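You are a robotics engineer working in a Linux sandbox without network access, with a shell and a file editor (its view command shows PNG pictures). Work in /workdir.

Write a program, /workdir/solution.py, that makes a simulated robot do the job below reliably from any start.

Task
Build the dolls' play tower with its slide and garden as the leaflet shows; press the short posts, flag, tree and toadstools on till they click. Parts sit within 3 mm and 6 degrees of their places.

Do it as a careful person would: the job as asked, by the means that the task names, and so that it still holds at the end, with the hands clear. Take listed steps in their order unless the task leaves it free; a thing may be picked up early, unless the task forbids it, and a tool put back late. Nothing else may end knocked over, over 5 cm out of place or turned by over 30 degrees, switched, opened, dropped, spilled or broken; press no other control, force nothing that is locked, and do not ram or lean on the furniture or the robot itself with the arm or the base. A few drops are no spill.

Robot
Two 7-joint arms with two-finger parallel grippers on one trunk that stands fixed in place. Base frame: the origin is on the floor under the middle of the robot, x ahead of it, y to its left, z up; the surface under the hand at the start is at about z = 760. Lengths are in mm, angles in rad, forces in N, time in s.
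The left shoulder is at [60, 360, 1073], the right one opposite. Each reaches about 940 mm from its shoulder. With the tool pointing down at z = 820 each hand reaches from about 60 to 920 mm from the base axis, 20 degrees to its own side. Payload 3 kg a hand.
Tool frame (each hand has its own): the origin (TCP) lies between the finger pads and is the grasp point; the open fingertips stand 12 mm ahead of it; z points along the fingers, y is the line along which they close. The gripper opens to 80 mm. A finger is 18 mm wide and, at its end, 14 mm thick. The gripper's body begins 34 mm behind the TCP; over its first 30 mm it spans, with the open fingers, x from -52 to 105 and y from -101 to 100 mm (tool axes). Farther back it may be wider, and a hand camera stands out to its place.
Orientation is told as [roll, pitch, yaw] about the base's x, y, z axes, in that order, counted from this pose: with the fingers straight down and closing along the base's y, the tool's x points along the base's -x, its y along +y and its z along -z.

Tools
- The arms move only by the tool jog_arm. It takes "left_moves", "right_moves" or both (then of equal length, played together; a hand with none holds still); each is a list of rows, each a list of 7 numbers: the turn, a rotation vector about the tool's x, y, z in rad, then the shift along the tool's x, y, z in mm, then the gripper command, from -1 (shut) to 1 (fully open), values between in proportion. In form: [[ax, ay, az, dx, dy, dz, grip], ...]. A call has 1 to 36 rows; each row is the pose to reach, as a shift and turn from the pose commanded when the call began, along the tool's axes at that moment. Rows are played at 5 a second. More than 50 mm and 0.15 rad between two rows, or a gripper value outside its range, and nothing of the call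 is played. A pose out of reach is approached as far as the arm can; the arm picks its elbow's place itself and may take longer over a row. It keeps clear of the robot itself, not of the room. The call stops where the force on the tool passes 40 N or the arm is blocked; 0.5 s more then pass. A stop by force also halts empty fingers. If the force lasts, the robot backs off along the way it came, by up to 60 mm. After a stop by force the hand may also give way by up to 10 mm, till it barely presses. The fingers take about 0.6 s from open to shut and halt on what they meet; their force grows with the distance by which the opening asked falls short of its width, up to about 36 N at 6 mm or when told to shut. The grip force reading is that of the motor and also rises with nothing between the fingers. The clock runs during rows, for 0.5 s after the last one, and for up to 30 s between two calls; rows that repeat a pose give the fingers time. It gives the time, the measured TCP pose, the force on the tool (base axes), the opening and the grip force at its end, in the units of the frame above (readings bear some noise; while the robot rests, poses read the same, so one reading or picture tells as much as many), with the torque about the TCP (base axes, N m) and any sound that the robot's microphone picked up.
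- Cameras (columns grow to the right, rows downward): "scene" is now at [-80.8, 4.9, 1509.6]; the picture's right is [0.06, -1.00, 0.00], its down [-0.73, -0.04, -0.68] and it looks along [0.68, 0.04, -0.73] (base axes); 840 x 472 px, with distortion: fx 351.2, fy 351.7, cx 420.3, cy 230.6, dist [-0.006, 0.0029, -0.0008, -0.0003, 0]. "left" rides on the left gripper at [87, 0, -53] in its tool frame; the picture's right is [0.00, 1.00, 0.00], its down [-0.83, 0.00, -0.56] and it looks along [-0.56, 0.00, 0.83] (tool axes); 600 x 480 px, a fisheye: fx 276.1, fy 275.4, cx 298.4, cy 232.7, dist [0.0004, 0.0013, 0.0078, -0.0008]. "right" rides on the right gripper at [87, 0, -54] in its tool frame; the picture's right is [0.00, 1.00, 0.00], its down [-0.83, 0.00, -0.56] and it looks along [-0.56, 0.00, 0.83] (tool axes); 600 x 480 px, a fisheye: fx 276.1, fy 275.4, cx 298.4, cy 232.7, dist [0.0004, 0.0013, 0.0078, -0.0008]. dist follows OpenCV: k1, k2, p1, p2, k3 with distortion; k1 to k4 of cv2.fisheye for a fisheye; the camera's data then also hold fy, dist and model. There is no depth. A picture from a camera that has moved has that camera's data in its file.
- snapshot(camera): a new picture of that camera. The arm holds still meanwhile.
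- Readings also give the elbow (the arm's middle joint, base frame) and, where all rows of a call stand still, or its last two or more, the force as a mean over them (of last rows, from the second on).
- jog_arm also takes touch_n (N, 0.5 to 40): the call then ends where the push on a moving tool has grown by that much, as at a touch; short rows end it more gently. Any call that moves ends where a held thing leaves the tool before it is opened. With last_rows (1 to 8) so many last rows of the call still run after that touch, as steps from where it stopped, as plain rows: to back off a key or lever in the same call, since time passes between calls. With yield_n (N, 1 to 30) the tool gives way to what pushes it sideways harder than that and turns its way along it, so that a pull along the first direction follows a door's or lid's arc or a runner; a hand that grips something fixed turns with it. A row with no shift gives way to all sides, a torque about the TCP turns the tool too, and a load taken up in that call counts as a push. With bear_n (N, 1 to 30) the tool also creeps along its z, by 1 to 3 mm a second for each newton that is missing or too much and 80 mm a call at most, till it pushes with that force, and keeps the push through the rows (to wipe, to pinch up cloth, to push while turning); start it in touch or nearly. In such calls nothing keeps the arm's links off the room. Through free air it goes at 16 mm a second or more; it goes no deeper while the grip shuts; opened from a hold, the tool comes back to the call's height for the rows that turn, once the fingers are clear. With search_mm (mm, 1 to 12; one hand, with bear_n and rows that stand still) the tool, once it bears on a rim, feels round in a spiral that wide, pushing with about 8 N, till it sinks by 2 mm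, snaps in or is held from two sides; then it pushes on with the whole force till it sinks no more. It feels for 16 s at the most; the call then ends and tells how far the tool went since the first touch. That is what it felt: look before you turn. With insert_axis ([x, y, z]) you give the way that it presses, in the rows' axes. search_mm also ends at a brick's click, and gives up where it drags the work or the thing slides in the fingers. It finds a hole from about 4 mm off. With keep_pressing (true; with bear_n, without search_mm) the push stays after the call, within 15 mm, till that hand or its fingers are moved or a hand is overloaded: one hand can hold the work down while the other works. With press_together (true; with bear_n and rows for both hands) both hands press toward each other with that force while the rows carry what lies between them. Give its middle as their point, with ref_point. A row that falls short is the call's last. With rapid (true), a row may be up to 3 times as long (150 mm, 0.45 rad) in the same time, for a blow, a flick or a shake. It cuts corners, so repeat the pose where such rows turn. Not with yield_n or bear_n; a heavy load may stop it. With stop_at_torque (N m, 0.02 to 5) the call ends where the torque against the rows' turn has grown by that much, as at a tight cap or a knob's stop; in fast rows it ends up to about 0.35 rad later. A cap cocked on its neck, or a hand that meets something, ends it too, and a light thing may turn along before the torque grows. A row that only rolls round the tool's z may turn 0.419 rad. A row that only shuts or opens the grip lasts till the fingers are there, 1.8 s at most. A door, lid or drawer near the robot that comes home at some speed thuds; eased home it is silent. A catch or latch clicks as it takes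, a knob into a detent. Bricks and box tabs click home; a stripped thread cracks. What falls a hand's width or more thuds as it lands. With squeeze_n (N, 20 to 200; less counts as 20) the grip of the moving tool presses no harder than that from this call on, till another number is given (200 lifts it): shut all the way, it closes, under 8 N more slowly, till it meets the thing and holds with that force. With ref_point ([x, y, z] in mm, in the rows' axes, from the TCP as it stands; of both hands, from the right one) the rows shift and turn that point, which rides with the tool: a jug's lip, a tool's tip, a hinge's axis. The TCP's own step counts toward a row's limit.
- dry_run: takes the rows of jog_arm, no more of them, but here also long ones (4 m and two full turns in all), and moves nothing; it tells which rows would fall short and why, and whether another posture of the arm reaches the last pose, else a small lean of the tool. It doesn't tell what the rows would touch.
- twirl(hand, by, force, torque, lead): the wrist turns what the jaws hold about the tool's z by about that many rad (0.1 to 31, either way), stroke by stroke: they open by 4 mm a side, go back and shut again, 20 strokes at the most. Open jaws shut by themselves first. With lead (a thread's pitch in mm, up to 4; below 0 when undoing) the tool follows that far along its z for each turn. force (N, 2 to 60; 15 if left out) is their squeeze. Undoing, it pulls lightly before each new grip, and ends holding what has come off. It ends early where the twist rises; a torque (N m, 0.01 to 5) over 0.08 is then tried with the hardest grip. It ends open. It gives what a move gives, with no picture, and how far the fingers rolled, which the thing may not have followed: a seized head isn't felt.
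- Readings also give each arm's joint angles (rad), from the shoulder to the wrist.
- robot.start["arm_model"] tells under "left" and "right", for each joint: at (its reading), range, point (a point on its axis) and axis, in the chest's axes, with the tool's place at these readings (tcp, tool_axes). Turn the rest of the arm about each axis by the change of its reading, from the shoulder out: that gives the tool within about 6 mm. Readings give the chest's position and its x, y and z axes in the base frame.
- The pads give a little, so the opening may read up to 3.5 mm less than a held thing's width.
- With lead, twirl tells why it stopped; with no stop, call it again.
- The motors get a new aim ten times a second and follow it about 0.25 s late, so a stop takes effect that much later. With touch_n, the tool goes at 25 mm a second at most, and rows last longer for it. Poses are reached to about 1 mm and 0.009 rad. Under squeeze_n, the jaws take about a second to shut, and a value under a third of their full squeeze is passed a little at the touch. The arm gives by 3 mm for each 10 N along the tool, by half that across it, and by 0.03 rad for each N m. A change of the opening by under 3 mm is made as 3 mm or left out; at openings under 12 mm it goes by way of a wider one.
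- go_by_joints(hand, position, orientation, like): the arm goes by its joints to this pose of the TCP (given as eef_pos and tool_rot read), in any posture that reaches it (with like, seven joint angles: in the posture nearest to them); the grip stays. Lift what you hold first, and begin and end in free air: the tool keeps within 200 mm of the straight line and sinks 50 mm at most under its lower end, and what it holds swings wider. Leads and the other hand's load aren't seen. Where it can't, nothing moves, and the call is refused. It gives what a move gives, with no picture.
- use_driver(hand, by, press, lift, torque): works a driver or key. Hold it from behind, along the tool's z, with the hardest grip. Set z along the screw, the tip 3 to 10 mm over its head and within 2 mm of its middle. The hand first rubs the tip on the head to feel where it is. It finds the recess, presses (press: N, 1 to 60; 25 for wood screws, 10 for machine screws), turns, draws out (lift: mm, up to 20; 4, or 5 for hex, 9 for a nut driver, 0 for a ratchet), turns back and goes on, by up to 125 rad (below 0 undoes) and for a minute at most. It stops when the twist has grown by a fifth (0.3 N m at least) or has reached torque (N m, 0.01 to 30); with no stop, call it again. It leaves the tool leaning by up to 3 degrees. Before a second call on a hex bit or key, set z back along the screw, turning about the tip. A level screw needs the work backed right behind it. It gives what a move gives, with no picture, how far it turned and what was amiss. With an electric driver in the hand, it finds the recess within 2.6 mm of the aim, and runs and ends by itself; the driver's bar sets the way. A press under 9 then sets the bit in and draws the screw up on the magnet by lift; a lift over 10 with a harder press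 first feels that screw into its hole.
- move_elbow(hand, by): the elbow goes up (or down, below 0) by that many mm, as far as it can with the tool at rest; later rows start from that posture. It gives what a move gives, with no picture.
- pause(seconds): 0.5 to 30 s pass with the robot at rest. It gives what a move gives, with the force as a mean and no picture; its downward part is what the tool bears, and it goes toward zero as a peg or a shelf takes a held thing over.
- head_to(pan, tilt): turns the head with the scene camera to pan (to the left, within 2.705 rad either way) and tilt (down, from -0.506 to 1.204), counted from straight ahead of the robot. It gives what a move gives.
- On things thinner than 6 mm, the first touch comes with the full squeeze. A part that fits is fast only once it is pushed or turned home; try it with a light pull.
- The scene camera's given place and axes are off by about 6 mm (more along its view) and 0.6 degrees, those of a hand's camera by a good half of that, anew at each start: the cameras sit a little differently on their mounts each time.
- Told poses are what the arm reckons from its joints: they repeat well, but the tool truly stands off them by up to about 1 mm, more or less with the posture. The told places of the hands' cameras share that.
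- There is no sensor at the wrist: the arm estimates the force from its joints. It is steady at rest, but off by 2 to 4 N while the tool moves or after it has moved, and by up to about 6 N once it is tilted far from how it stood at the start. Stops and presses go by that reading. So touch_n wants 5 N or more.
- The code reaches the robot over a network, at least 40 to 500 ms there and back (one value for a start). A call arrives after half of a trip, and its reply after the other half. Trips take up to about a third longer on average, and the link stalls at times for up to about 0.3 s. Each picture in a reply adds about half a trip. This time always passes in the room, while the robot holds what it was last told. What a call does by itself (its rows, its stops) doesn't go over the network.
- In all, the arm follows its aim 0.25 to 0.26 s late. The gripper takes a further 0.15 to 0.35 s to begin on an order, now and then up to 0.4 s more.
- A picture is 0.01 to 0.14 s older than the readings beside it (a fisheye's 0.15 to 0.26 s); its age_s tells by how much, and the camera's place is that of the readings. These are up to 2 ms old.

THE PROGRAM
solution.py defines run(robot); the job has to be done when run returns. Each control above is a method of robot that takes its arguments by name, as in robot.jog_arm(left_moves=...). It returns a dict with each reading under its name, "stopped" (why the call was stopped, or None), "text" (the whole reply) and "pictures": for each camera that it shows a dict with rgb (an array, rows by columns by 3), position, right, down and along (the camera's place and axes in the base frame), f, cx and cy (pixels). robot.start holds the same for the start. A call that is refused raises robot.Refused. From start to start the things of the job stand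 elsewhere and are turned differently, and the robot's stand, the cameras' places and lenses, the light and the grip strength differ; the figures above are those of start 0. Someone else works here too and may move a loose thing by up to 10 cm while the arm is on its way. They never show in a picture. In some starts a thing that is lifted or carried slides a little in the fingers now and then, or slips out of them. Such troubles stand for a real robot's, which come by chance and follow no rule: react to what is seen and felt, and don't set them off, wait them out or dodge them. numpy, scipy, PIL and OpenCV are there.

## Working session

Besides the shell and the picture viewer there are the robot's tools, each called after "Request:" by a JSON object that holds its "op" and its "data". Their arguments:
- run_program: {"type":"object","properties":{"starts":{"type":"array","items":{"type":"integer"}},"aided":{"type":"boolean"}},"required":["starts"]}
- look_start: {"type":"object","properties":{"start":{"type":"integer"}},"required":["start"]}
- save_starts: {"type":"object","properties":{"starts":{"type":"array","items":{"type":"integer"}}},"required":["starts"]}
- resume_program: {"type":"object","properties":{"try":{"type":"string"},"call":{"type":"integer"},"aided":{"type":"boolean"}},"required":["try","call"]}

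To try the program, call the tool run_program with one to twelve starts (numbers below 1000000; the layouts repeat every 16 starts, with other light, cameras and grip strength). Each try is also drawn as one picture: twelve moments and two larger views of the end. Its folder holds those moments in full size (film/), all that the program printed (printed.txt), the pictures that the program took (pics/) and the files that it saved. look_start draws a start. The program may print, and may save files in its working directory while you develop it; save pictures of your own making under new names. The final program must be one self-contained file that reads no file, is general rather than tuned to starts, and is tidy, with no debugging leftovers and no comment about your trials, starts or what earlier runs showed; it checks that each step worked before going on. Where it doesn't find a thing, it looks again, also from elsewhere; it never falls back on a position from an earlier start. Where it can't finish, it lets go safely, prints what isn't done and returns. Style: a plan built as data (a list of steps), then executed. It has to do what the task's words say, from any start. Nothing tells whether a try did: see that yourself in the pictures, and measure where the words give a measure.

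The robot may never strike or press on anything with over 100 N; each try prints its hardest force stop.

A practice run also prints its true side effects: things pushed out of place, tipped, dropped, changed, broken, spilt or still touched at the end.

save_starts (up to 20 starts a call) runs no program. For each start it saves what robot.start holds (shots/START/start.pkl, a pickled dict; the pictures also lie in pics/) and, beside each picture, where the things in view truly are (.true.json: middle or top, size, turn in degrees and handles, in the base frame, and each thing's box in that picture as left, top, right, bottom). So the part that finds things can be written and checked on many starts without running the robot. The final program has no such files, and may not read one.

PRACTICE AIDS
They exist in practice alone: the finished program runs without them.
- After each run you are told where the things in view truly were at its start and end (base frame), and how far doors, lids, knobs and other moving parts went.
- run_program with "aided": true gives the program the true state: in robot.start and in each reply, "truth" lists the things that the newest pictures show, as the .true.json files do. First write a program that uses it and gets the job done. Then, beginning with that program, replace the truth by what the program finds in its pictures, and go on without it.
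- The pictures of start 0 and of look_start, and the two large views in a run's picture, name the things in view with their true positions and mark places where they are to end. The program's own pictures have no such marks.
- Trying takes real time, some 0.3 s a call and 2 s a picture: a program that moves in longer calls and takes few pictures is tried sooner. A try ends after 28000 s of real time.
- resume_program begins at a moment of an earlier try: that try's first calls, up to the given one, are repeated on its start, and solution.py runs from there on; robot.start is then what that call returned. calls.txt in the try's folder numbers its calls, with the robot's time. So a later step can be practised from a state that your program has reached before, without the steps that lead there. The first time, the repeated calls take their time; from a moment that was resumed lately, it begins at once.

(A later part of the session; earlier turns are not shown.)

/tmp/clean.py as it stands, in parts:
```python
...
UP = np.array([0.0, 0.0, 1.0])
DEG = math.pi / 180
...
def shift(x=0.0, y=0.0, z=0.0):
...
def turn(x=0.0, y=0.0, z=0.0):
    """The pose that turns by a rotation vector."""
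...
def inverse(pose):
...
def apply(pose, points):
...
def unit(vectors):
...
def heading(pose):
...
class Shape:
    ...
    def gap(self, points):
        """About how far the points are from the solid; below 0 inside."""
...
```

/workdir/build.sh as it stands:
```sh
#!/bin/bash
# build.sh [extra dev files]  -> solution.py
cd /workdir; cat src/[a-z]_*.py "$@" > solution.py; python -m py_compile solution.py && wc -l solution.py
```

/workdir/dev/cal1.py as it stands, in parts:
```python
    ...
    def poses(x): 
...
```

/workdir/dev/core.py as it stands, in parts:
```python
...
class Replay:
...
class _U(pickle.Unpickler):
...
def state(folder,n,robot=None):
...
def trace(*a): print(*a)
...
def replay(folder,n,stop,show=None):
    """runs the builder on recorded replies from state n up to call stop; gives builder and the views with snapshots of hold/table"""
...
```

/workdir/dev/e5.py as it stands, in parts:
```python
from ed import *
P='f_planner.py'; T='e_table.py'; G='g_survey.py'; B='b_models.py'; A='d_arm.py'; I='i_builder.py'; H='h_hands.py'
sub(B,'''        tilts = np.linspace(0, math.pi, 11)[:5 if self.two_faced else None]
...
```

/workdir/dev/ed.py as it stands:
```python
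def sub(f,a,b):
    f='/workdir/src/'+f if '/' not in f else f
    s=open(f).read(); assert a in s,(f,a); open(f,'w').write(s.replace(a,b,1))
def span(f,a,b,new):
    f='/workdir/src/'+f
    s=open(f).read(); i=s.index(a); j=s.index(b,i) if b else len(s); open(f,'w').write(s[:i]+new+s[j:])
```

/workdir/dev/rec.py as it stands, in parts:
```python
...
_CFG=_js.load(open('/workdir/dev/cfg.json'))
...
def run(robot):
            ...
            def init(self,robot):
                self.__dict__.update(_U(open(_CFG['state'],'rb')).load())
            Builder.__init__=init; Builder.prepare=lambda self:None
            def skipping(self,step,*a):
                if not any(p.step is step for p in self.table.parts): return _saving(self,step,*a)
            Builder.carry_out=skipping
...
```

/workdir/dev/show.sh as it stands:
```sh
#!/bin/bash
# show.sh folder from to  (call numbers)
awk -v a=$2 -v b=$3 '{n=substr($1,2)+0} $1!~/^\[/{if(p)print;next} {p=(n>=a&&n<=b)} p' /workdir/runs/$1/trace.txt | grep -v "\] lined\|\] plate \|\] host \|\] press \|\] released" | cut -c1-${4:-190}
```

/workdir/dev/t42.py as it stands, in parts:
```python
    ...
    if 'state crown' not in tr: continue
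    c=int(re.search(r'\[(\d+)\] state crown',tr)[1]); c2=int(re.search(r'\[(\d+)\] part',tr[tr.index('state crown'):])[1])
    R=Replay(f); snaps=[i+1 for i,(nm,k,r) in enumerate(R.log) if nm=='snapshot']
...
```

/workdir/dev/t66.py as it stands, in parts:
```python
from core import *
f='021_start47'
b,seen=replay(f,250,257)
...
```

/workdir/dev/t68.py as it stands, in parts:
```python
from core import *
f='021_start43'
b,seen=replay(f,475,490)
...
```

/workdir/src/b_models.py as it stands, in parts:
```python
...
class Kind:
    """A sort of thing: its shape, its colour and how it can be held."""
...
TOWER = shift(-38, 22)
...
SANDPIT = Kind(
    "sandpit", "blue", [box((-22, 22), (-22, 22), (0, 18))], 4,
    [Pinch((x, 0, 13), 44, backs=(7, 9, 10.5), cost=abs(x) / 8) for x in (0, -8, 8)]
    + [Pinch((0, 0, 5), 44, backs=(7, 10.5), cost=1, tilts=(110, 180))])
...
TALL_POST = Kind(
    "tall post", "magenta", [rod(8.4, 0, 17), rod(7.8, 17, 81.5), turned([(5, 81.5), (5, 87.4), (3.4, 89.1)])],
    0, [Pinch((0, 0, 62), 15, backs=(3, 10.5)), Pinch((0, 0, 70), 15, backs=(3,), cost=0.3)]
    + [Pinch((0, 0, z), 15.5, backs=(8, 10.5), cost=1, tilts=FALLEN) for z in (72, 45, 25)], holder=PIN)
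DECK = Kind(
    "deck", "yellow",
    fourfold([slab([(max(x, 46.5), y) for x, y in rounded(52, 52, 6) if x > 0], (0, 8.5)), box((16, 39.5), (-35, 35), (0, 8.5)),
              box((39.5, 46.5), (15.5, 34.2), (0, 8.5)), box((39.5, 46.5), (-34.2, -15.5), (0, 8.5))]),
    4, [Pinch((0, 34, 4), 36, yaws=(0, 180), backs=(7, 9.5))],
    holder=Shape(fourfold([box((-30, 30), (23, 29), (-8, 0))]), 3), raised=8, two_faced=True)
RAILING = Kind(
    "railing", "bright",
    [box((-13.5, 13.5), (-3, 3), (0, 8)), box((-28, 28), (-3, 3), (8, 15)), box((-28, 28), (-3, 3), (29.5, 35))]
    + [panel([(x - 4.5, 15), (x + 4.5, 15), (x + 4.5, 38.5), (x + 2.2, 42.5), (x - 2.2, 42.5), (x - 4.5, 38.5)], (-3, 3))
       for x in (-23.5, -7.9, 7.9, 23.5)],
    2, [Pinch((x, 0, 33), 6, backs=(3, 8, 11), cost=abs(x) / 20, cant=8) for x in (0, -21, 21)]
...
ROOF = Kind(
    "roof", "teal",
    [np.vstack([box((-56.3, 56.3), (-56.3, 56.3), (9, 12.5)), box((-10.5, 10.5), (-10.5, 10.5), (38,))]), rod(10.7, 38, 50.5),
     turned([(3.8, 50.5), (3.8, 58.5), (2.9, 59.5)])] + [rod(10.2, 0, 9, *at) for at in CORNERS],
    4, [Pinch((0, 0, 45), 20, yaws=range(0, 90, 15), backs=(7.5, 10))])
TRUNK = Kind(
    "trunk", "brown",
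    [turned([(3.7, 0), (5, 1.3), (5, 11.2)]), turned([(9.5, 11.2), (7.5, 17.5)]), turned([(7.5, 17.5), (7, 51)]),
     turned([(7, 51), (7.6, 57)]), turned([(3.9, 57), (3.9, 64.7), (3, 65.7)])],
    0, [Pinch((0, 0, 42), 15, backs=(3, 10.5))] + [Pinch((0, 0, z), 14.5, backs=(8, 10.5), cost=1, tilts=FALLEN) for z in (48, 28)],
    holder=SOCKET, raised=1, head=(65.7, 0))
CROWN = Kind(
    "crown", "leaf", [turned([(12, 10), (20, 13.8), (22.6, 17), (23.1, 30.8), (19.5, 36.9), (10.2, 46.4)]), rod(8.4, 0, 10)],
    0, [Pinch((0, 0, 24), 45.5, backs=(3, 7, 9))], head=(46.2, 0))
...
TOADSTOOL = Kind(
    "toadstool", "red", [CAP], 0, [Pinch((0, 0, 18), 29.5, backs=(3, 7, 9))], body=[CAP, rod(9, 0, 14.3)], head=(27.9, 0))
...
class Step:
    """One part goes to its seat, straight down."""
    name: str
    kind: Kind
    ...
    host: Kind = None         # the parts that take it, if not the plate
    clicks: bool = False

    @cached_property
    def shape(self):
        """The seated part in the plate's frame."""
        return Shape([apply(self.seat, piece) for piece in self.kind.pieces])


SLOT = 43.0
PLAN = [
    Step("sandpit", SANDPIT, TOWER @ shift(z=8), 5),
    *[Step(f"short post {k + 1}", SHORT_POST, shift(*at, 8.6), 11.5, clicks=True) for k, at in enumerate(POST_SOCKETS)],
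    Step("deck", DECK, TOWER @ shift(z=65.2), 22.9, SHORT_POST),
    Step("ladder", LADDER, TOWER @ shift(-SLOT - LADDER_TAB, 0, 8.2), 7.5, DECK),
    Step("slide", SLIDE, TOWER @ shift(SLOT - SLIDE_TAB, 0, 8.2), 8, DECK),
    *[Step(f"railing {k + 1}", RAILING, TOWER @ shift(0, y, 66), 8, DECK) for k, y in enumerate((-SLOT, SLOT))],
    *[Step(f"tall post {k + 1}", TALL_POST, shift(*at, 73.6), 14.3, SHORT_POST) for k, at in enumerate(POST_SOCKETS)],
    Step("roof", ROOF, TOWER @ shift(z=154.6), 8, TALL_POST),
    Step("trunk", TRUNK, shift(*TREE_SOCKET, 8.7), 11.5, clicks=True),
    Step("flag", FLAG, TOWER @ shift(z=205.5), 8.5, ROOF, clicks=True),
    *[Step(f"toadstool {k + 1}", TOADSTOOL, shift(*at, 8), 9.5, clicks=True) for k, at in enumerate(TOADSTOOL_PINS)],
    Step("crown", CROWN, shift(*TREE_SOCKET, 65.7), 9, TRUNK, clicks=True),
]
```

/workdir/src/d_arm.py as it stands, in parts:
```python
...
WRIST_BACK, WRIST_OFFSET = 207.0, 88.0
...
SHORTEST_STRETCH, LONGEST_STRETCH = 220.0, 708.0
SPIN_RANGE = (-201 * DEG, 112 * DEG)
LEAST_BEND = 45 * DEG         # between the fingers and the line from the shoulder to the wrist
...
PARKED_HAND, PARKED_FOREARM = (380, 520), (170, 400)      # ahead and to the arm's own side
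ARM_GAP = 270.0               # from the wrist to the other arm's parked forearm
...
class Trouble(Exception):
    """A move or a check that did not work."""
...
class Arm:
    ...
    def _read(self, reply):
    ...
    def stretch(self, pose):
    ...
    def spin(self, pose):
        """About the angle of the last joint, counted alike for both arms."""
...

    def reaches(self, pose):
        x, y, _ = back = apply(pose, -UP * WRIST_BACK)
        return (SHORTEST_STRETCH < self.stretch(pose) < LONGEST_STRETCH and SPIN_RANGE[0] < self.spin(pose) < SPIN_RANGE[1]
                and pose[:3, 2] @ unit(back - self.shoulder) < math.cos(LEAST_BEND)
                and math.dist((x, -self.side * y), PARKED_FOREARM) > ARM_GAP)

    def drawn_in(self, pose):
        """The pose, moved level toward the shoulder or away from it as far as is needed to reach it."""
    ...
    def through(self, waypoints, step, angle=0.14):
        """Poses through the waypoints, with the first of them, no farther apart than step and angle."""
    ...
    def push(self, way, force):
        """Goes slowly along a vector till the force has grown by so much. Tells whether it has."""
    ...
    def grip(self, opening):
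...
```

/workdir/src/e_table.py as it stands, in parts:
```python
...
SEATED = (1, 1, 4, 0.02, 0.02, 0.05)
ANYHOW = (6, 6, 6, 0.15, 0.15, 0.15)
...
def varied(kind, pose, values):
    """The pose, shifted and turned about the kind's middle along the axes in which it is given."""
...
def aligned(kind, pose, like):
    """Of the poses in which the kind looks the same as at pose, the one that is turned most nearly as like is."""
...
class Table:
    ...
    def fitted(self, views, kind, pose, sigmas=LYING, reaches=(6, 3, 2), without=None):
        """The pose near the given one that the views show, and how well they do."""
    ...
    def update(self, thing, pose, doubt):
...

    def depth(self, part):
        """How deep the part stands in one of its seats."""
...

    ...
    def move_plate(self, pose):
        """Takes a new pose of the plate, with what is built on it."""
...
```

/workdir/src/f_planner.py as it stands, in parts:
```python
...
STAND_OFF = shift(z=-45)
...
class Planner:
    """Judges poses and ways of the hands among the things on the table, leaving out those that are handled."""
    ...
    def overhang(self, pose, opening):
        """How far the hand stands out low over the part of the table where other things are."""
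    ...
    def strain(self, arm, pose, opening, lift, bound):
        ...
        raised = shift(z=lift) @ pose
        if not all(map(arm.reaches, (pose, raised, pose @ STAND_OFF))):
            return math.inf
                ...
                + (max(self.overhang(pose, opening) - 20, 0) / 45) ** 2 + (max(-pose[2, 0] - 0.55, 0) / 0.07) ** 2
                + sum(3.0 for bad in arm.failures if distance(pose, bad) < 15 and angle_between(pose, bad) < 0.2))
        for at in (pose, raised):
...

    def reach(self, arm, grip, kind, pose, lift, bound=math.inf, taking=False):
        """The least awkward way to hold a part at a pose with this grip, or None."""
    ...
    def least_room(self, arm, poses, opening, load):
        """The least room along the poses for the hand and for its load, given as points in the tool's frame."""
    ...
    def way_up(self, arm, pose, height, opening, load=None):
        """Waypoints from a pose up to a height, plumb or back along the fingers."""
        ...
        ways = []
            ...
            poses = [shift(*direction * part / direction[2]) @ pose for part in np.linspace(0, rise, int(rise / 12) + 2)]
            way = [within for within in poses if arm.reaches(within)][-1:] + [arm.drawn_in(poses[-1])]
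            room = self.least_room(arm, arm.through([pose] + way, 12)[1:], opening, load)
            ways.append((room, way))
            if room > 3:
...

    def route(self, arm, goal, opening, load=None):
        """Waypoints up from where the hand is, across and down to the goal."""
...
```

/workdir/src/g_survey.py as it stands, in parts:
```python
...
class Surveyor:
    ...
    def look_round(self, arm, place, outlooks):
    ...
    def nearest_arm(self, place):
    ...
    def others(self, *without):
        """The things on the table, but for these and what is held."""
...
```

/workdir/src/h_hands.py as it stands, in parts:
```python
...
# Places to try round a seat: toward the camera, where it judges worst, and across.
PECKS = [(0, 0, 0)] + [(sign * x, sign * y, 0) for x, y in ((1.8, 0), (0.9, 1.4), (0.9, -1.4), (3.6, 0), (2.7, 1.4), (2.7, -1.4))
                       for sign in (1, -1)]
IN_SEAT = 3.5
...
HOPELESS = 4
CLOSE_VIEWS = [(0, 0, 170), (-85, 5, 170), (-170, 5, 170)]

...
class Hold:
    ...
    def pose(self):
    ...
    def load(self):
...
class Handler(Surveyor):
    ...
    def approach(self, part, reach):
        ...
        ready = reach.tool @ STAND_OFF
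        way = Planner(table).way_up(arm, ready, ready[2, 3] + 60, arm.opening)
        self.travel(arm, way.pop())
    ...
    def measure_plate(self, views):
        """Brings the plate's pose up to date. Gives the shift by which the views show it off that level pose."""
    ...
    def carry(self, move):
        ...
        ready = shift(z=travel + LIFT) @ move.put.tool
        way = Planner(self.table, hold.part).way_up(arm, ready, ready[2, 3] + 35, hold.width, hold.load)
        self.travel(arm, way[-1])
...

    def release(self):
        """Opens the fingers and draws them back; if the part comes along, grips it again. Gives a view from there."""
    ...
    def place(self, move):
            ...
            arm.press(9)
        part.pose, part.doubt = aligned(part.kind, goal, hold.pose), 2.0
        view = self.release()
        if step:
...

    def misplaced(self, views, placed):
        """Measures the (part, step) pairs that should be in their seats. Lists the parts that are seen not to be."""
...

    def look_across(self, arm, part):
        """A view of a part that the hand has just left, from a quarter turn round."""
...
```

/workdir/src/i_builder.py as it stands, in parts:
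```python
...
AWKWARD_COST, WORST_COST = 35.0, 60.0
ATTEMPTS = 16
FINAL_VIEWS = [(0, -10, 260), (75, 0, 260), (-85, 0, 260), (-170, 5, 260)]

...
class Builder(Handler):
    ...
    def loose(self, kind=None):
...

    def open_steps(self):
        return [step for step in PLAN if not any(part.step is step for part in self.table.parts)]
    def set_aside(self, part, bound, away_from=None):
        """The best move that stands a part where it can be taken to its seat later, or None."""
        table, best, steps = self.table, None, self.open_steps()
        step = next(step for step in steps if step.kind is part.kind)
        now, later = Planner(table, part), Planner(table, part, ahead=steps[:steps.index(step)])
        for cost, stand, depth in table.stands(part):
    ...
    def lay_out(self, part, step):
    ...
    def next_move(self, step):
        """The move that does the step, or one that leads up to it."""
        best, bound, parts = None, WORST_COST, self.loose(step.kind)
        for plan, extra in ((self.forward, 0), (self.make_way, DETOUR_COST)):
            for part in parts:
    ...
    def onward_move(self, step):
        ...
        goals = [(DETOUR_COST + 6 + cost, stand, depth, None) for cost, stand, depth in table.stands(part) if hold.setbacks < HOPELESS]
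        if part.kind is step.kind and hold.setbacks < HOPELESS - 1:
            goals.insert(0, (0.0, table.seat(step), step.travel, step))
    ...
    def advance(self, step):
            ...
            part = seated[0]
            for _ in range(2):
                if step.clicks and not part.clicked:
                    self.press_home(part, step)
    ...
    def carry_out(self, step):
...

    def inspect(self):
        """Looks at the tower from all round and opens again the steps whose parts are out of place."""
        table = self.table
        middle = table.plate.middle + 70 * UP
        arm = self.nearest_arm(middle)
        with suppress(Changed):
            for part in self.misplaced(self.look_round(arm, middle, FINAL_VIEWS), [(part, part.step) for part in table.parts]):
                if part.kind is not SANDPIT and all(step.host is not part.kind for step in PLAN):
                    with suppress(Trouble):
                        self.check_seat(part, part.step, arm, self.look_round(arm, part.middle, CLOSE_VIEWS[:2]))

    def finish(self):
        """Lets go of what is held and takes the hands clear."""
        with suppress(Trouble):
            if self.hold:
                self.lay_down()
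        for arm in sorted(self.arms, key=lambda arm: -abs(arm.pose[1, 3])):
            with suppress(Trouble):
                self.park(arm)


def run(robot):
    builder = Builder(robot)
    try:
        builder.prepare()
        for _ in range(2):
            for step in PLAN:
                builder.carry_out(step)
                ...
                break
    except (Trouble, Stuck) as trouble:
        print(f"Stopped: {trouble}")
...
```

```bash
cd /workdir/dev; python - <<'E'
from ed import *
# ways
sub('f_planner.py','''            way = [within for within in poses if arm.reaches(within)][-1:] + [arm.drawn_in(poses[-1])]
''','''            way = [within for within in poses if arm.reaches(within)][-1:] + [arm.drawn_in(poses[-1])] * (not arm.reaches(poses[-1]))
''')
span('f_planner.py','''    def route(''',None,'''    def way_out(self, arm, pose, rise, opening, load=None):
        """Waypoints from a pose up by rise or more, to where there is room all round."""
        for height in pose[2, 3] + rise + np.arange(0, 76, 15):
            way = self.way_up(arm, pose, height, opening, load)
            if self.least_room(arm, way[-1:], opening, load) > 10:
                break
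        return way

    def route(self, arm, goal, opening, load=None):
        """Waypoints up from where the hand is, across and down to the goal."""
        lowest = max(arm.pose[2, 3], goal[2, 3])
        for height in np.arange(lowest, max(lowest + 1, self.table.height + 480), 20):
            up, down = (self.way_up(arm, end, height, opening, load) for end in (arm.pose, goal))
            corners = [up[-1], arm.drawn_in(up[-1]), arm.drawn_in(down[-1]), down[-1]]
            across = arm.through(corners, 25)
            overhangs = [self.overhang(pose, opening) for pose in across]
            if (max(overhangs) < max(overhangs[0], overhangs[-1], 25) + 10 and all(map(arm.reaches, across[1:]))
                    and all(self.least_room(arm, [pose], opening, load) > 16 for pose in across)):
                return up + corners[1:3] + down[::-1] + [goal]
        raise Trouble("there is no free way for the hand")


''')
sub('h_hands.py','way = Planner(table).way_up(arm, ready, ready[2, 3] + 60, arm.opening)','way = Planner(table).way_out(arm, ready, 60, arm.opening)')
sub('h_hands.py','way = Planner(self.table, hold.part).way_up(arm, ready, ready[2, 3] + 35, hold.width, hold.load)','way = Planner(self.table, hold.part).way_out(arm, ready, 35, hold.width, hold.load)')
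E
cat > t71.py <<'E'
from core import *
import core
f='021_start48'
_r=Planner.route
def route(self,arm,goal,opening,load=None):
    try: w=_r(self,arm,goal,opening,load); print('route ok',[p[:3,3].round() for p in w]); return w
    except Trouble:
        print('fail',arm.name,arm.pose[:3,3],goal[:3,3],arm.spin(arm.pose)/DEG,arm.spin(goal)/DEG,arm.reaches(goal))
        for height in (1100,1200):
            up,down=(self.way_up(arm,e,height,opening,load) for e in (arm.pose,goal))
            for p in arm.through([up[-1], arm.drawn_in(up[-1]), arm.drawn_in(down[-1]), down[-1]],50):
                x,y,_=back=apply(p,-UP*WRIST_BACK)
                print(p[:3,3].round(),arm.reaches(p),round(arm.stretch(p)),round(math.acos(p[:3,2]@unit(back-arm.shoulder))/DEG),round(math.dist((x,-arm.side*y),PARKED_FOREARM)),round(self.overhang(p,opening)),round(self.least_room(arm,[p],opening,load)))
        raise
Planner.route=route
b,seen=replay(f,113,116)
E
python t71.py
```

```text
== short post short post 2 right 24 24 (0, 0, 50) 1.1
route ok [array([ 458.,   79., 1100.]), array([ 458.,   79., 1100.]), array([ 380.,  520., 1100.]), array([ 380.,  520., 1100.]), array([ 380.,  520., 1100.])]
fail right [ 379.9 -520.4 1100. ] [464.98 292.69 919.61] -0.20132570354173393 32.7562562765833 False
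[ 380. -520. 1100.] True 356 123 942 0 22
[ 381. -472. 1100.] True 340 124 897 0 22
[ 382. -424. 1100.] True 327 124 852 0 22
[ 383. -376. 1100.] True 318 123 807 0 22
[ 384. -327. 1100.] True 313 122 762 0 22
[ 385. -279. 1100.] True 313 120 717 0 22
[ 386. -231. 1100.] True 318 117 673 0 22
[ 387. -182. 1100.] True 328 114 628 0 22
[ 388. -134. 1100.] True 342 111 584 0 22
[ 389.  -86. 1100.] True 361 108 539 0 22
[ 390.  -38. 1100.] True 384 105 495 0 22
[ 391.   11. 1100.] True 410 102 452 0 22
[ 392.   59. 1100.] True 439 99 408 0 22
[ 393.  107. 1100.] True 470 96 366 0 22
[ 394.  156. 1100.] True 504 93 324 0 22
[ 395.  204. 1100.] True 539 91 283 0 22
[ 396.  252. 1100.] False 575 89 244 0 22
[ 380. -520. 1200.] True 428 133 941 0 22
[ 378. -470. 1200.] True 412 134 894 0 22
[ 377. -420. 1200.] True 400 134 847 0 22
[ 375. -370. 1200.] True 390 134 800 0 22
[ 374. -320. 1200.] True 385 133 753 0 22
[ 372. -270. 1200.] True 383 130 706 0 22
[ 371. -220. 1200.] True 386 128 659 0 22
[ 369. -170. 1200.] True 393 125 612 0 22
[ 368. -120. 1200.] True 404 121 565 0 22
[ 366.  -70. 1200.] True 420 117 518 0 22
[ 365.  -20. 1200.] True 439 114 471 0 22
[ 363.   30. 1200.] True 462 110 425 0 22
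[ 362.   80. 1200.] True 489 107 378 0 22
[ 360.  130. 1200.] True 518 104 332 0 22
[ 359.  180. 1200.] True 550 101 287 0 22
[ 357.  230. 1200.] False 584 98 242 0 22
short post 2: there is no free way for the hand
TROUBLE there is no free way for the hand
== short post short post 2 left 16 16 (0, 0, 50) 1.2
route ok [array([ 380.,  520., 1102.]), array([ 380.,  520., 1102.]), array([ 434.,  275., 1102.]), array([ 434.,  275., 1102.]), array([479., 301., 922.])]
```

```bash
cd /workdir/dev; python - <<'E'
from ed import *
sub('f_planner.py','''            room = self.least_room(arm, arm.through([pose] + way, 12)[1:], opening, load)
''','''            room = self.least_room(arm, arm.through([pose] + way, 12)[1:], opening, load) - 50 * (not arm.reaches(way[-1]))
''')
sub('f_planner.py','''        if not all(map(arm.reaches, (pose, raised, pose @ STAND_OFF))):''','''        if not all(map(arm.reaches, (pose, raised, pose @ STAND_OFF))):''')
sub('d_arm.py','''    def reaches(self, pose):
        x, y, _ = back = apply(pose, -UP * WRIST_BACK)
        return (SHORTEST_STRETCH < self.stretch(pose) < LONGEST_STRETCH and SPIN_RANGE[0] < self.spin(pose) < SPIN_RANGE[1]
                and pose[:3, 2] @ unit(back - self.shoulder) < math.cos(LEAST_BEND)
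                and math.dist((x, -self.side * y), PARKED_FOREARM) > ARM_GAP)
''','''    def gap_to_other(self, pose):
        x, y, _ = apply(pose, -UP * WRIST_BACK)
        return math.dist((x, -self.side * y), PARKED_FOREARM)

    def reaches(self, pose):
        return (SHORTEST_STRETCH < self.stretch(pose) < LONGEST_STRETCH and SPIN_RANGE[0] < self.spin(pose) < SPIN_RANGE[1]
                and pose[:3, 2] @ unit(apply(pose, -UP * WRIST_BACK) - self.shoulder) < math.cos(LEAST_BEND)
                and self.gap_to_other(pose) > ARM_GAP)
''')
sub('f_planner.py','''                + sum(3.0 for bad''','''                + (max(ARM_GAP + 70 - arm.gap_to_other(pose), 0) / 35) ** 2
                + sum(3.0 for bad''')
# blocked seats
sub('e_table.py','''    def depth(self, part):''','''    def blocks(self, part, step):
        """Whether a part lies where the step's part has to come down."""
        points = apply(inverse(self.seat(step)) @ part.pose, part.kind.solid.surface)
        return any(step.kind.solid.gap(points - UP * height).min() < 2 for height in (0, step.travel, 2 * step.travel))

    def depth(self, part):''')
sub('i_builder.py','''    def open_steps(self):''','''    def in_the_way(self, step):
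        return [part for part in self.others() if part in self.loose() and self.table.blocks(part, step)]

    def next_step(self, kind):
        return next(step for step in self.open_steps() if step.kind is kind)

    def open_steps(self):''')
sub('i_builder.py','''        table, best, steps = self.table, None, self.open_steps()
        step = next(step for step in steps if step.kind is part.kind)
''','''        table, best, steps, step = self.table, None, self.open_steps(), self.next_step(part.kind)
''')
span('i_builder.py','''        best, bound, parts = None, WORST_COST, self.loose(step.kind)''','''        for plan, extra''','''        best, bound, parts = None, WORST_COST, self.in_the_way(step)
        for part in parts:
            if len(parts) > 1 or part.kind is not step.kind:
                move = self.set_aside(part, AWKWARD_COST, self.table.seat(step)) or self.lay_out(part, self.next_step(part.kind))
                if move:
                    return move
        parts = [part for part in parts if part.kind is step.kind] or self.loose(step.kind)
''')
sub('i_builder.py','''        if part.kind is step.kind and hold.setbacks < HOPELESS - 1:''','''        if part.kind is step.kind and hold.setbacks < HOPELESS - 1 and not self.in_the_way(step):''')
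# pecks
sub('h_hands.py','''PECKS = [(0, 0, 0)] + [(sign * x, sign * y, 0) for x, y in ((1.8, 0), (0.9, 1.4), (0.9, -1.4), (3.6, 0), (2.7, 1.4), (2.7, -1.4))
                       for sign in (1, -1)]''','''PECKS = [(0, 0, 0)] + [(sign * x, sign * y, 0) for x, y in ((1.8, 0), (0.9, 1.4), (0.9, -1.4), (3.6, 0), (0, 2.8), (2.7, 1.4),
                                                            (2.7, -1.4), (1.8, 2.8), (1.8, -2.8)) for sign in (1, -1)]''')
# centring
sub('h_hands.py','''        part.pose, part.doubt = aligned(part.kind, goal, hold.pose), 2.0
''','''        if step and step.sways:
            self.centre(step)
        part.pose, part.doubt = aligned(part.kind, goal, hold.pose), 2.0
''')
sub('h_hands.py','''    def release(self):''','''    def centre(self, step):
        """Shifts the seated part, and with it the loose posts under it, to stand plumb over its place on the plate."""
        arm, error = self.hold.arm, (self.table.seat(step) - self.hold.pose)[:3, 3] * [1, 1, 0]
        if np.linalg.norm(error) > 1:
            arm.push(error * min(2.5 / np.linalg.norm(error), 1), 6)
            trace("centred", error, (self.table.seat(step) - self.hold.pose)[:3, 3])

    def release(self):''')
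sub('b_models.py','''    clicks: bool = False

''','''    clicks: bool = False
    sways: bool = False       # whether it rests on posts that have play
    inspected: bool = False   # whether all that is built is looked over after it

''')
sub('b_models.py','''    *[Step(f"railing {k + 1}", RAILING, TOWER @ shift(0, y, 66), 8, DECK) for k, y in enumerate((-SLOT, SLOT))],''','''    Step("railing 1", RAILING, TOWER @ shift(0, -SLOT, 66), 8, DECK),
    Step("railing 2", RAILING, TOWER @ shift(0, SLOT, 66), 8, DECK, inspected=True),''')
sub('b_models.py','8, TALL_POST),','8, TALL_POST, sways=True),')
sub('b_models.py','8.5, ROOF, clicks=True),','8.5, ROOF, clicks=True, sways=True),')
sub('b_models.py','9, TRUNK, clicks=True),','9, TRUNK, clicks=True, inspected=True),')
# checks
sub('h_hands.py','CLOSE_VIEWS = [(0, 0, 170), (-85, 5, 170), (-170, 5, 170)]','CLOSE_VIEWS = [(75, 0, 170), (0, 0, 170), (-85, 5, 170), (-170, 5, 170)]')
span('h_hands.py','''    def misplaced(''','''    def look_across''','''    def verdicts(self, views, placed):
        """Measures the (part, step) pairs that should be in their seats. Tells for each part in view whether it is."""
        table, found = self.table, {}
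        offset = self.measure_plate(views)
        for part, step in placed:
            seat = aligned(part.kind, table.seat(step), part.pose)
            _, result = table.fitted(views, part.kind, offset @ seat, SEATED, (14, 8, 4, 2), part)
            trace("placed", step.name, result.values[:3], result.values[3:] / DEG, round(result.share, 2), round(result.filled, 2), round(result.matched), "plate", table.plate.pose[:3, 3])
            shows = result.good or part.clicked and result.filled > 0.6
            if result.sought > 60:
                found[part] = table.sits(replace(part, pose=varied(part.kind, seat, result.values), lost=not shows), step)
        return found

    def check_seat(self, part, step, arm, views):
        """Makes sure that a part sits in its seat: by these views, or else by more from all round."""
        table = self.table
        part.pose = aligned(part.kind, table.seat(step), part.pose)
        first = self.verdicts(views, [(part, step)]).get(part)
        if not first:
            views = self.look_round(arm, part.middle, CLOSE_VIEWS)
            if not self.verdicts(views, [(part, step)]).get(part, first is None):
                pose, result = table.fitted(views, part.kind, part.pose, ANYHOW, (16, 8, 4, 2), part)
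                part.step, part.pose, part.lost = None, pose, not result.good
                raise Trouble(f"the {part.kind.name} does not sit in its place")
        part.pose = aligned(part.kind, table.seat(step), part.pose)

''')
span('i_builder.py','''    def inspect(self):''','''    def finish''','''    def inspect(self):
        """Looks at the tower from all round and opens again the steps whose parts are out of place and within reach."""
        table = self.table
        middle = table.plate.middle + 70 * UP
        arm = self.nearest_arm(middle)
        views = self.look_round(arm, middle, OVERVIEWS)
        built = [part for part in table.parts if part.step]
        covered = [SANDPIT] + [part.step.host for part in built]
        with suppress(Changed):
            for part, sits in self.verdicts(views, [(part, part.step) for part in built if part.kind not in covered]).items():
                if not sits:
                    with suppress(Trouble):
                        self.check_seat(part, part.step, arm, views)

    def build(self):
        """Carries out the plan, going back to any step that an inspection opens again."""
        for count, step in enumerate(PLAN, 1):
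            self.carry_out(step)
            for _ in range(REPAIRS * step.inspected):
                self.inspect()
                undone = [step for step in self.open_steps() if step in PLAN[:count]]
                if not undone:
                    break
                for again in undone:
                    self.carry_out(again)

''')
sub('i_builder.py','FINAL_VIEWS = [','REPAIRS = 2\nOVERVIEWS = [')
span('i_builder.py','''        for _ in range(2):
            for step in PLAN:''','''    except (Trouble, Stuck)''','''        builder.build()
''')
E
cat ../dev/synth.py | head -50
```

```text
from core import *
def synth(s):
    tr=truth(s); T=Table()
    def P(t,flip=0,dx=0): return shift(t['centre'][0],t['centre'][1],t['foot_top_z'][0])@turn(z=t['yaw']*DEG+flip)@shift(dx)
    T.plate=Thing(PLATE,P(tr['tower lawn plate'][0]))
    d=P(tr['tower deck'][0])@turn(z=np.pi/2); sp=P(tr['toy sandpit'][0])@turn(z=np.pi/2); d[2,3]=sp[2,3]=760
    T.trays=[Thing(TRAY,d@shift(23,-30)),Thing(TRAY,sp@shift(-42,45))]
    add=lambda k,p:T.parts.append(Thing(k,p))
    add(DECK,d@shift(z=12)); add(ROOF,d@shift(138,-2,4)); add(RAILING,d@shift(0,-94,5)); add(RAILING,d@shift(138,-94,5))
    for y in(36,-8,-52,-96): add(SHORT_POST,d@shift(-133,y,5)); add(TALL_POST,d@shift(-88,y,4))
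    add(SANDPIT,sp@shift(z=4)); add(LADDER,P(tr['toy ladder'][0],np.pi,-1.8)); add(SLIDE,P(tr['slide chute'][0]))
    add(TRUNK,sp@shift(-90,2,5)); add(CROWN,sp@shift(-89,91,4)); add(FLAG,sp@shift(-175,-2.5,4)@turn(z=-np.pi/2))
    add(TOADSTOOL,sp@shift(-175,48,4)); add(TOADSTOOL,sp@shift(-175,106,4))
    g=level_grid(56.).reshape(-1,3)+UP*760
    T.bare_spots=g[(T.beyond_work(g)<0)&(np.abs(g[:,1])<330)&(np.min([b.outside(g) for b in T.trays+[T.plate]],0)>68)&(g[:,0]>330)]
    T.holders=[(p.kind,p.pose) for p in T.parts if p.kind.holder]
    c=np.stack(np.meshgrid(np.arange(-150,-60,8.),np.arange(-183,-85,8.),np.arange(16,180,8.)),-1).reshape(-1,3)
    c=c[np.abs(c[:,0]+112)<55-c[:,2]/5]
    T.clutter=apply(sp,c).astype(np.float32)
    st=pickle.load(open(f'/workdir/shots/{s}/start.pkl','rb')); b=Builder(FakeRobot(st)); b.table=T
    return b
if __name__=='__main__':
  for s in map(int,sys.argv[1:]):
    b=synth(s); T=b.table; print('start',s,T.plate.pose[:2,3],round(heading(T.plate.pose)/DEG))
    for st in PLAN:
      for _ in range(4):
        t=time.time()
        try: m=b.next_move(st)
        except Trouble:
            p=b.loose(st.kind)[0]; print(' ',st.name,'NONE',f'{time.time()-t:.1f}s'); p.step=st; p.pose=T.plate.pose@st.seat; break
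        p=m.part; pl=Planner(T,p); g=m.take.grip
        print(f' {st.name if m.step else "ASIDE "+p.kind.name:13s}{m.take.arm.name[0]} c{m.cost:5.1f} tilt{tilt_of(g):4d} g{g.cost:4.1f} | '+' | '.join(f'c{r.cost:4.1f} spin{r.arm.spin(r.tool)/DEG:5.0f} str{r.arm.stretch(r.tool):4.0f} room{pl.room(r.arm,r.tool,g.opening,True)[0]:5.1f},{pl.room(r.arm,r.tool,g.opening,True)[1]:3.0f} ov{pl.overhang(r.tool,g.opening):3.0f}' for r in(m.take,m.put)),f'{time.time()-t:.1f}s','' if m.step else m.put.part[:2,3])
        p.step=m.step; p.pose=m.put.part
        if m.step: break
```

```bash
cd /workdir/dev; (timeout 560 python synth.py 0 1 2 3 4 5 6 7 > /tmp/a.txt & timeout 560 python synth.py 8 9 10 11 12 13 14 15 > /tmp/b.txt; wait); cat /tmp/a.txt /tmp/b.txt | awk '/^start/{print} /NONE/{print} {if (match($0,/ c *[0-9.]+ tilt/)) {c=substr($0,RSTART+2,RLENGTH-7)+0; if (c>9 || /ASIDE/) print}}' | cut -c1-150
```

```text
start 0 [542. 108.] -3
 ASIDE ladder r c  4.2 tilt   0 g 0.0 | c 0.1 spin  -67 str 613 room  7.6, 22 ov 12 | c 0.1 spin  -47 str 326 room 22.0, 22 ov 25 3.1s [362. -84.]
start 1 [692. -23.] -167
 ASIDE ladder r c  6.0 tilt   0 g 0.0 | c 0.1 spin  -80 str 623 room  8.2, 22 ov 12 | c 0.0 spin   39 str 446 room 22.0, 22 ov  5 5.6s [474. -28.]
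start 2 [557. 105.] 161
 ASIDE ladder r c  4.4 tilt  -8 g 0.1 | c 0.2 spin  -74 str 664 room  7.4, 22 ov  5 | c 0.0 spin   51 str 348 room 22.0, 22 ov -0 2.6s [362. -28.]
start 3 [706.  -9.] -24
 ASIDE ladder r c  4.0 tilt   0 g 0.0 | c 0.1 spin  -80 str 631 room  8.3, 22 ov 12 | c 0.0 spin  -51 str 446 room 22.0, 22 ov 21 2.7s [474. -28.]
start 4 [630. -60.] -90
 ASIDE ladder r c  3.9 tilt   0 g 0.0 | c 0.1 spin  -81 str 619 room  7.6, 22 ov 13 | c 0.0 spin   34 str 414 room 22.0, 22 ov -0 2.8s [474. -84.]
start 5 [630. -26.] 2
 ASIDE ladder r c  5.0 tilt   0 g 0.0 | c 0.5 spin  -85 str 675 room  7.5, 22 ov 12 | c 0.0 spin  -47 str 404 room 22.0, 22 ov -0 3.6s [418. -28.]
start 6 [613.  36.] -91
 ASIDE ladder r c  4.1 tilt   0 g 0.0 | c 0.1 spin  -74 str 637 room  7.8, 22 ov 12 | c 0.0 spin  -43 str 444 room 22.0, 22 ov -0 2.8s [418.  28.]
start 7 [614. -60.] -175
 ASIDE ladder r c  4.3 tilt   0 g 0.0 | c 0.1 spin  -84 str 621 room  7.5, 22 ov 13 | c 0.0 spin   31 str 337 room 22.0, 22 ov -0 2.8s [ 418. -140.]
start 8 [697.  87.] 177
 ASIDE ladder r c  7.2 tilt  -8 g 0.1 | c 0.1 spin  -68 str 663 room  7.1, 22 ov  5 | c 0.0 spin   50 str 504 room 22.0, 22 ov -0 4.4s [474.  84.]
start 9 [619. -10.] -167
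 ASIDE ladder r c  5.0 tilt  -8 g 0.1 | c 0.4 spin  -82 str 674 room  6.9, 22 ov  5 | c 0.0 spin   46 str 385 room 22.0, 22 ov -0 2.7s [418. -28.]
start 10 [599.  48.] -91
 ASIDE ladder r c  4.0 tilt   0 g 0.0 | c 0.1 spin  -70 str 600 room  8.3, 22 ov 12 | c 0.0 spin  -43 str 444 room 22.0, 22 ov  5 3.5s [418.  28.]
start 11 [525. -73.] -8
 ASIDE ladder r c  5.5 tilt   0 g 0.0 | c 0.1 spin  -78 str 577 room  8.3, 22 ov 12 | c 0.3 spin   59 str 499 room 22.0, 22 ov 31 3.1s [362. 140.]
start 12 [658. -42.] -9
 ASIDE ladder r c  4.3 tilt   0 g 0.0 | c 0.3 spin  -79 str 669 room  7.6, 22 ov 12 | c 0.0 spin  -47 str 404 room 22.0, 22 ov  3 3.8s [418. -28.]
start 13 [ 635. -103.] 162
 ASIDE ladder r c  4.5 tilt   0 g 0.0 | c 0.1 spin  -87 str 567 room  8.3, 22 ov 12 | c 0.0 spin   37 str 369 room 22.0, 22 ov -0 3.0s [418. -84.]
start 14 [672.  35.] -88
 ASIDE ladder r c  5.5 tilt  -8 g 0.1 | c 0.5 spin  -78 str 678 room  7.7, 22 ov  5 | c 0.0 spin  -50 str 465 room 22.0, 22 ov -0 2.8s [474.  28.]
start 15 [623. -64.] -93
 ASIDE ladder r c  4.1 tilt   0 g 0.0 | c 0.1 spin  -83 str 629 room  7.0, 22 ov 12 | c 0.0 spin   37 str 368 room 22.0, 22 ov -0 2.7s [418. -84.]
```

```bash
cd /workdir/dev; cat >> core.py <<'E'
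class _P(pickle.Pickler):
    def persistent_id(s,o):
        if isinstance(o,Kind): return ('kind',o.name)
        if isinstance(o,Step): return ('step',o.name)
        if isinstance(o,Replay): return ('robot',0)
        if isinstance(o,type) and globals().get(o.__name__) is o and o.__module__==Kind.__module__: return ('cls',o.__name__)
def save_state(b,path):
    for a in b.arms: a.reply={k:v for k,v in a.reply.items() if k!='pictures'}
    with open(path,'wb') as f: _P(f).dump(b.__dict__)
E
python - <<'E'
from ed import *
sub('/workdir/dev/rec.py',"""                self.__dict__.update(_U(open(_CFG['state'],'rb')).load())
""","""                self.__dict__.update(_U(open(_CFG['state'],'rb')).load())
                for a in self.arms:
                    if a.name+'_eef_pos' in robot.start: a._read(robot.start)
""")
E
mkdir -p st; cat > t72.py <<'E'
from core import *
import core; core.trace=lambda *a:None
b,seen=replay('021_start43',475,490)
h=b.hold; b.hold=None; b.aim=None; h.part.lost=True; h.arm.opening=h.grip.opening; b.table.move_plate(shift(523.85,-75.08,760)@turn(z=heading(b.table.plate.pose)))
save_state(b,'st/state_543.pkl'); print([l[0] for l in Replay('021_start43').log[540:545]])
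import re
n=int(re.findall(r'\[(\d+)\] state crown',open('/workdir/runs/021_start47/trace.txt').read())[0])
b=state('021_start47',n); c=b.loose(CROWN)[0]; c.step=PLAN[-1]; c.pose=b.table.seat(c.step); c.clicked=True
for a in b.arms: a.opening=56.5
save_state(b,'st/state_556.pkl'); print([l[0] for l in Replay('021_start47').log[553:558]])
E
python t72.py; cd ..; echo '{"state":"/workdir/dev/st/state_543.pkl"}' > dev/cfg.json; ./build.sh dev/rec.py
```

```text
toadstool 1: the arm fell short
replay diverged at 477 snapshot jog_arm
2555 solution.pyTraceback (most recent call last):
  File "/workdir/dev/t72.py", line 4, in <module>
    h=b.hold; b.hold=None; b.aim=None; h.part.lost=True; h.arm.opening=h.grip.opening; b.table.move_plate(shift(523.85,-75.08,760)@turn(z=heading(b.table.plate.pose)))
                                       ^^^^^^
AttributeError: 'NoneType' object has no attribute 'part'
```

```bash
cd /workdir/dev; cat > t72.py <<'E'
from core import *
import core; core.trace=lambda *a:None
b=state('021_start43',475); R=Replay('021_start43'); at=np.array(R.log[479][2]['right_eef_pos'])
p=min(b.loose(TOADSTOOL),key=lambda p:np.linalg.norm(p.middle-at)); b.table.move_plate(shift(523.85,-75.08,760)@turn(z=heading(b.table.plate.pose)))
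p.pose=b.table.seat(b.open_steps()[0]); p.lost=True; b.arms[1].opening=40.5
save_state(b,'st/state_543.pkl'); print([l[0] for l in R.log[540:545]])
import re
n=int(re.findall(r'\[(\d+)\] state crown',open('/workdir/runs/021_start47/trace.txt').read())[0])
b=state('021_start47',n); c=b.loose(CROWN)[0]; c.step=PLAN[-1]; c.pose=b.table.seat(c.step); c.clicked=True
for a in b.arms: a.opening=56.5
save_state(b,'st/state_556.pkl'); print([l[0] for l in Replay('021_start47').log[553:558]])
E
python t72.py; cd ..; echo '{"state":"/workdir/dev/st/state_543.pkl"}' > dev/cfg.json; ./build.sh dev/rec.py
```

```text
['snapshot', 'jog_arm', 'move_elbow', 'snapshot', 'jog_arm']
['jog_arm', 'snapshot', 'jog_arm', 'snapshot', 'jog_arm']
2555 solution.py
```

Request:
{"op": "resume_program", "data": {"try": "021_start43", "call": 543}}

```text
start 43: the program ran to its end; ended at 1303 s after 0 calls; force stops 0; side effects: none; picture: runs/022_start43/film.png
truly, at the start (base frame, mm): tower lawn plate middle [525.0, -73.0, 770.0], turned -8.0 degrees; toy sandpit middle [711.0, -347.0, 773.0], turned -93.0 degrees; tall post middle [550.0, 254.0, 808.0], turned -90.0 degrees; tall post middle [550.0, 210.0, 808.0], turned -90.0 degrees; tall post middle [550.0, 166.0, 808.0], turned -90.0 degrees; tall post middle [550.0, 122.0, 808.0], turned -90.0 degrees; tower deck middle [638.0, 218.0, 776.0], turned -90.0 degrees; slide chute middle [803.0, -307.0, 804.0], turned -93.0 degrees; toy ladder middle [715.0, -257.0, 804.0], turned 87.0 degrees; toy railing middle [638.0, 124.0, 787.0], turned 0.0 degrees; toy railing middle [776.0, 124.0, 787.0], turned 0.0 degrees; tower roof middle [776.0, 216.0, 794.0], turned -90.0 degrees; short post middle [505.0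, 254.0, 804.0], turned -90.0 degrees; short post middle [505.0, 210.0, 804.0], turned -90.0 degrees; short post middle [505.0, 166.0, 804.0], turned -90.0 degrees; short post middle [505.0, 122.0, 804.0], turned -90.0 degrees
truly, at the end (base frame, mm): tower lawn plate middle [524.0, -77.0, 770.0], turned -8.0 degrees; toy sandpit middle [490.0, -50.0, 777.0], turned 173.0 degrees; tall post middle [535.0, -16.0, 878.0], turned 171.0 degrees; tall post middle [455.0, -5.0, 878.0], turned -82.0 degrees; tall post middle [445.0, -84.0, 878.0], turned -98.0 degrees; tall post middle [524.0, -95.0, 878.0], turned -83.0 degrees; tower deck middle [490.0, -50.0, 829.0], turned 82.0 degrees; slide chute middle [590.0, -63.0, 808.0], turned -8.0 degrees; toy ladder middle [428.0, -41.0, 808.0], turned 172.0 degrees; toy railing middle [485.0, -92.0, 847.0], turned 172.0 degrees; toy railing middle [495.0, -7.0, 847.0], turned -8.0 degrees; tower roof middle [489.0, -50.0, 944.0], turned -98.0 degrees; short post middle [535.0, -16.0, 809.0], turned -67.0 degrees; short post middle [524.0, -95.0, 809.0], turned 158.0 degrees; short post middle [455.0, -5.0, 809.0], turned -83.0 degrees; short post middle [445.0, -84.0, 809.0], turned -7.0 degrees
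AttributeError("'NoneType' object has no attribute 'jog_arm'")
calls 0 real s 0 cpu s 2
```

```bash
cd /workdir; sed -i "s/                    if a.name+'_eef_pos' in robot.start: a._read(robot.start)/                    a.robot=robot\n&/" dev/rec.py; ./build.sh dev/rec.py
```

```text
2556 solution.py
```

Request:
{"op": "resume_program", "data": {"try": "021_start43", "call": 543}}

```text
start 43: the program ran to its end; ended at 2374 s after 239 calls; force stops 0; side effects: none; picture: runs/023_start43/film.png
truly, at the start (base frame, mm): tower lawn plate middle [525.0, -73.0, 770.0], turned -8.0 degrees; toy sandpit middle [711.0, -347.0, 773.0], turned -93.0 degrees; tall post middle [550.0, 254.0, 808.0], turned -90.0 degrees; tall post middle [550.0, 210.0, 808.0], turned -90.0 degrees; tall post middle [550.0, 166.0, 808.0], turned -90.0 degrees; tall post middle [550.0, 122.0, 808.0], turned -90.0 degrees; tower deck middle [638.0, 218.0, 776.0], turned -90.0 degrees; slide chute middle [803.0, -307.0, 804.0], turned -93.0 degrees; toy ladder middle [715.0, -257.0, 804.0], turned 87.0 degrees; toy railing middle [638.0, 124.0, 787.0], turned 0.0 degrees; toy railing middle [776.0, 124.0, 787.0], turned 0.0 degrees; tower roof middle [776.0, 216.0, 794.0], turned -90.0 degrees; short post middle [505.0, 254.0, 804.0], turned -90.0 degrees; short post middle [505.0, 210.0, 804.0], turned -90.0 degrees; short post middle [505.0, 166.0, 804.0], turned -90.0 degrees; short post middle [505.0, 122.0, 804.0], turned -90.0 degrees
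truly, at the end (base frame, mm): tower lawn plate middle [524.0, -77.0, 770.0], turned -8.0 degrees; toy sandpit middle [490.0, -50.0, 777.0], turned 173.0 degrees; tall post middle [535.0, -16.0, 878.0], turned 171.0 degrees; tall post middle [455.0, -5.0, 878.0], turned -82.0 degrees; tall post middle [445.0, -84.0, 878.0], turned -98.0 degrees; tall post middle [524.0, -95.0, 878.0], turned -83.0 degrees; tower deck middle [490.0, -50.0, 829.0], turned 82.0 degrees; slide chute middle [590.0, -63.0, 808.0], turned -8.0 degrees; toy ladder middle [428.0, -41.0, 808.0], turned 172.0 degrees; toy railing middle [485.0, -92.0, 847.0], turned 172.0 degrees; toy railing middle [495.0, -7.0, 847.0], turned -8.0 degrees; tower roof middle [489.0, -50.0, 944.0], turned -98.0 degrees; short post middle [535.0, -16.0, 809.0], turned -67.0 degrees; short post middle [524.0, -95.0, 809.0], turned 158.0 degrees; short post middle [455.0, -5.0, 809.0], turned -83.0 degrees; short post middle [445.0, -84.0, 809.0], turned -7.0 degrees
toadstool 1: not where it was: toadstool
toadstool 1: the toadstool does not show clearly
toadstool 1: the toadstool does not show clearly
toadstool 1: the toadstool does not show clearly
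toadstool 1: the toadstool does not show clearly
toadstool 1: the toadstool does not show clearly
toadstool 1: the toadstool does not show clearly
toadstool 1: the fingers shut on nothing
toadstool 1: the toadstool does not show clearly
toadstool 1: the toadstool does not show clearly
toadstool 1: the toadstool does not show clearly
toadstool 1: the toadstool does not show clearly
toadstool 1: the toadstool does not show clearly
toadstool 1: the toadstool does not show clearly
toadstool 1: the toadstool does not show clearly
toadstool 1: the toadstool does not show clearly
Stopped: toadstool 1 did not work
Not done: toadstool 1, toadstool 2, crown
calls 239 real s 1496 cpu s 507
```

```bash
cd /workdir; dev/show.sh 023_start43 543 700 200 | grep -v elbow | head -70
```

```text
[551] placed railing 1 [1.09 0.52 1.48] [-0.09  0.19 -0.15] 0.92 0.98 279 plate [523.63 -76.06 760.  ]
[551] placed railing 2 [0. 0. 0.] [0. 0. 0.] 0.0 0.0 0 plate [523.63 -76.06 760.  ]
[551] placed slide [-0.28  2.08 -0.8 ] [-0.01 -0.33  0.15] 0.79 0.84 337 plate [523.63 -76.06 760.  ]
[551] placed ladder [ 1.18  0.04 -0.16] [0.53 0.59 0.2 ] 0.79 0.99 435 plate [523.63 -76.06 760.  ]
[551] placed trunk [0.14 0.27 0.66] [ 0.27 -0.08  0.05] 0.89 0.95 254 plate [523.63 -76.06 760.  ]
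[551] placed flag [-0.62 -0.54 -0.36] [ 0.23 -0.17  2.56] 0.68 0.94 255 plate [523.63 -76.06 760.  ]
[551] state toadstool 1
[561] locate toadstool [ 438. -105.  786.] | 212 [ 433. -122.  776.] 67 0.89 0.96 | 212 [ 433. -122.  776.] 67 0.89 0.96 | 209 [ 433. -122.  776.] 67 0.88 0.96
[561] == toadstool None right 32 None None 2.0
[563] unsure toadstool 0.42 0.53 111 9
[565] unsure toadstool 0.46 0.41 160 9
[565] TROUBLE not where it was: toadstool
[577] still there toadstool
[577] == toadstool None right 32 None None 2.0
[581] unsure toadstool 0.43 0.44 160 9
[581] part [ 0.89  1.43  0.42 -0.    0.    0.  ] 0.47 0.51 128
[581] TROUBLE the toadstool does not show clearly
[591] still there toadstool
[591] == toadstool None right 32 None None 1.2
[593] unsure toadstool 0.44 0.55 121 7
[595] unsure toadstool 0.52 0.53 152 10
[595] part [ 0.32 -1.06  0.34  0.    0.    0.  ] 0.44 0.51 123
[595] TROUBLE the toadstool does not show clearly
[605] still there toadstool
[605] == toadstool None right 32 None None 1.2
[609] unsure toadstool 0.54 0.54 152 10
[609] part [ 1.1   0.99  0.31 -0.    0.   -0.01] 0.53 0.57 138
[609] TROUBLE the toadstool does not show clearly
[619] still there toadstool
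[619] == toadstool None right 32 None None 1.0
[621] unsure toadstool 0.46 0.54 111 9
[623] unsure toadstool 0.46 0.52 162 9
[623] part [ 0.76  0.47  0.1  -0.    0.   -0.01] 0.44 0.53 121
[623] TROUBLE the toadstool does not show clearly
[633] still there toadstool
[633] == toadstool None right 32 None None 0.8
[635] unsure toadstool 0.49 0.55 107 9
[637] unsure toadstool 0.5 0.52 150 10
[637] part [ 0.77  1.43  0.14  0.    0.   -0.02] 0.49 0.53 127
[637] TROUBLE the toadstool does not show clearly
[647] still there toadstool
[647] == toadstool None right 32 None None 1.9
[649] unsure toadstool 0.44 0.52 111 9
[651] unsure toadstool 0.43 0.47 160 9
[651] part [ 1.12  1.45  0.47 -0.    0.   -0.02] 0.43 0.5 117
[651] TROUBLE the toadstool does not show clearly
[661] still there toadstool
[661] == toadstool None right 32 None None 1.8
[663] unsure toadstool 0.52 0.58 121 7
[665] part [ 0.82  0.19  0.16 -0.    0.   -0.02] 0.51 0.62 141
[667] TROUBLE the fingers shut on nothing
[670] == toadstool None right 32 None None 5.3
[672] unsure toadstool 0.44 0.52 113 9
[674] unsure toadstool 0.4 0.51 162 9
[674] part [ 2.88 -2.19 -0.16  0.   -0.    0.  ] 0.41 0.52 114
[674] TROUBLE the toadstool does not show clearly
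[684] still there toadstool
[684] == toadstool None right 36 28 (0, 0, 18) 55.9
[686] unsure toadstool 0.39 0.48 114 9
[688] unsure toadstool 0.44 0.49 169 9
[688] part [ 1.    1.16 -0.12  0.    0.   -0.03] 0.46 0.5 130
[688] TROUBLE the toadstool does not show clearly
[698] still there toadstool
[698] == toadstool None right 32 None None 3.7
[700] unsure toadstool 0.5 0.59 111 9
```

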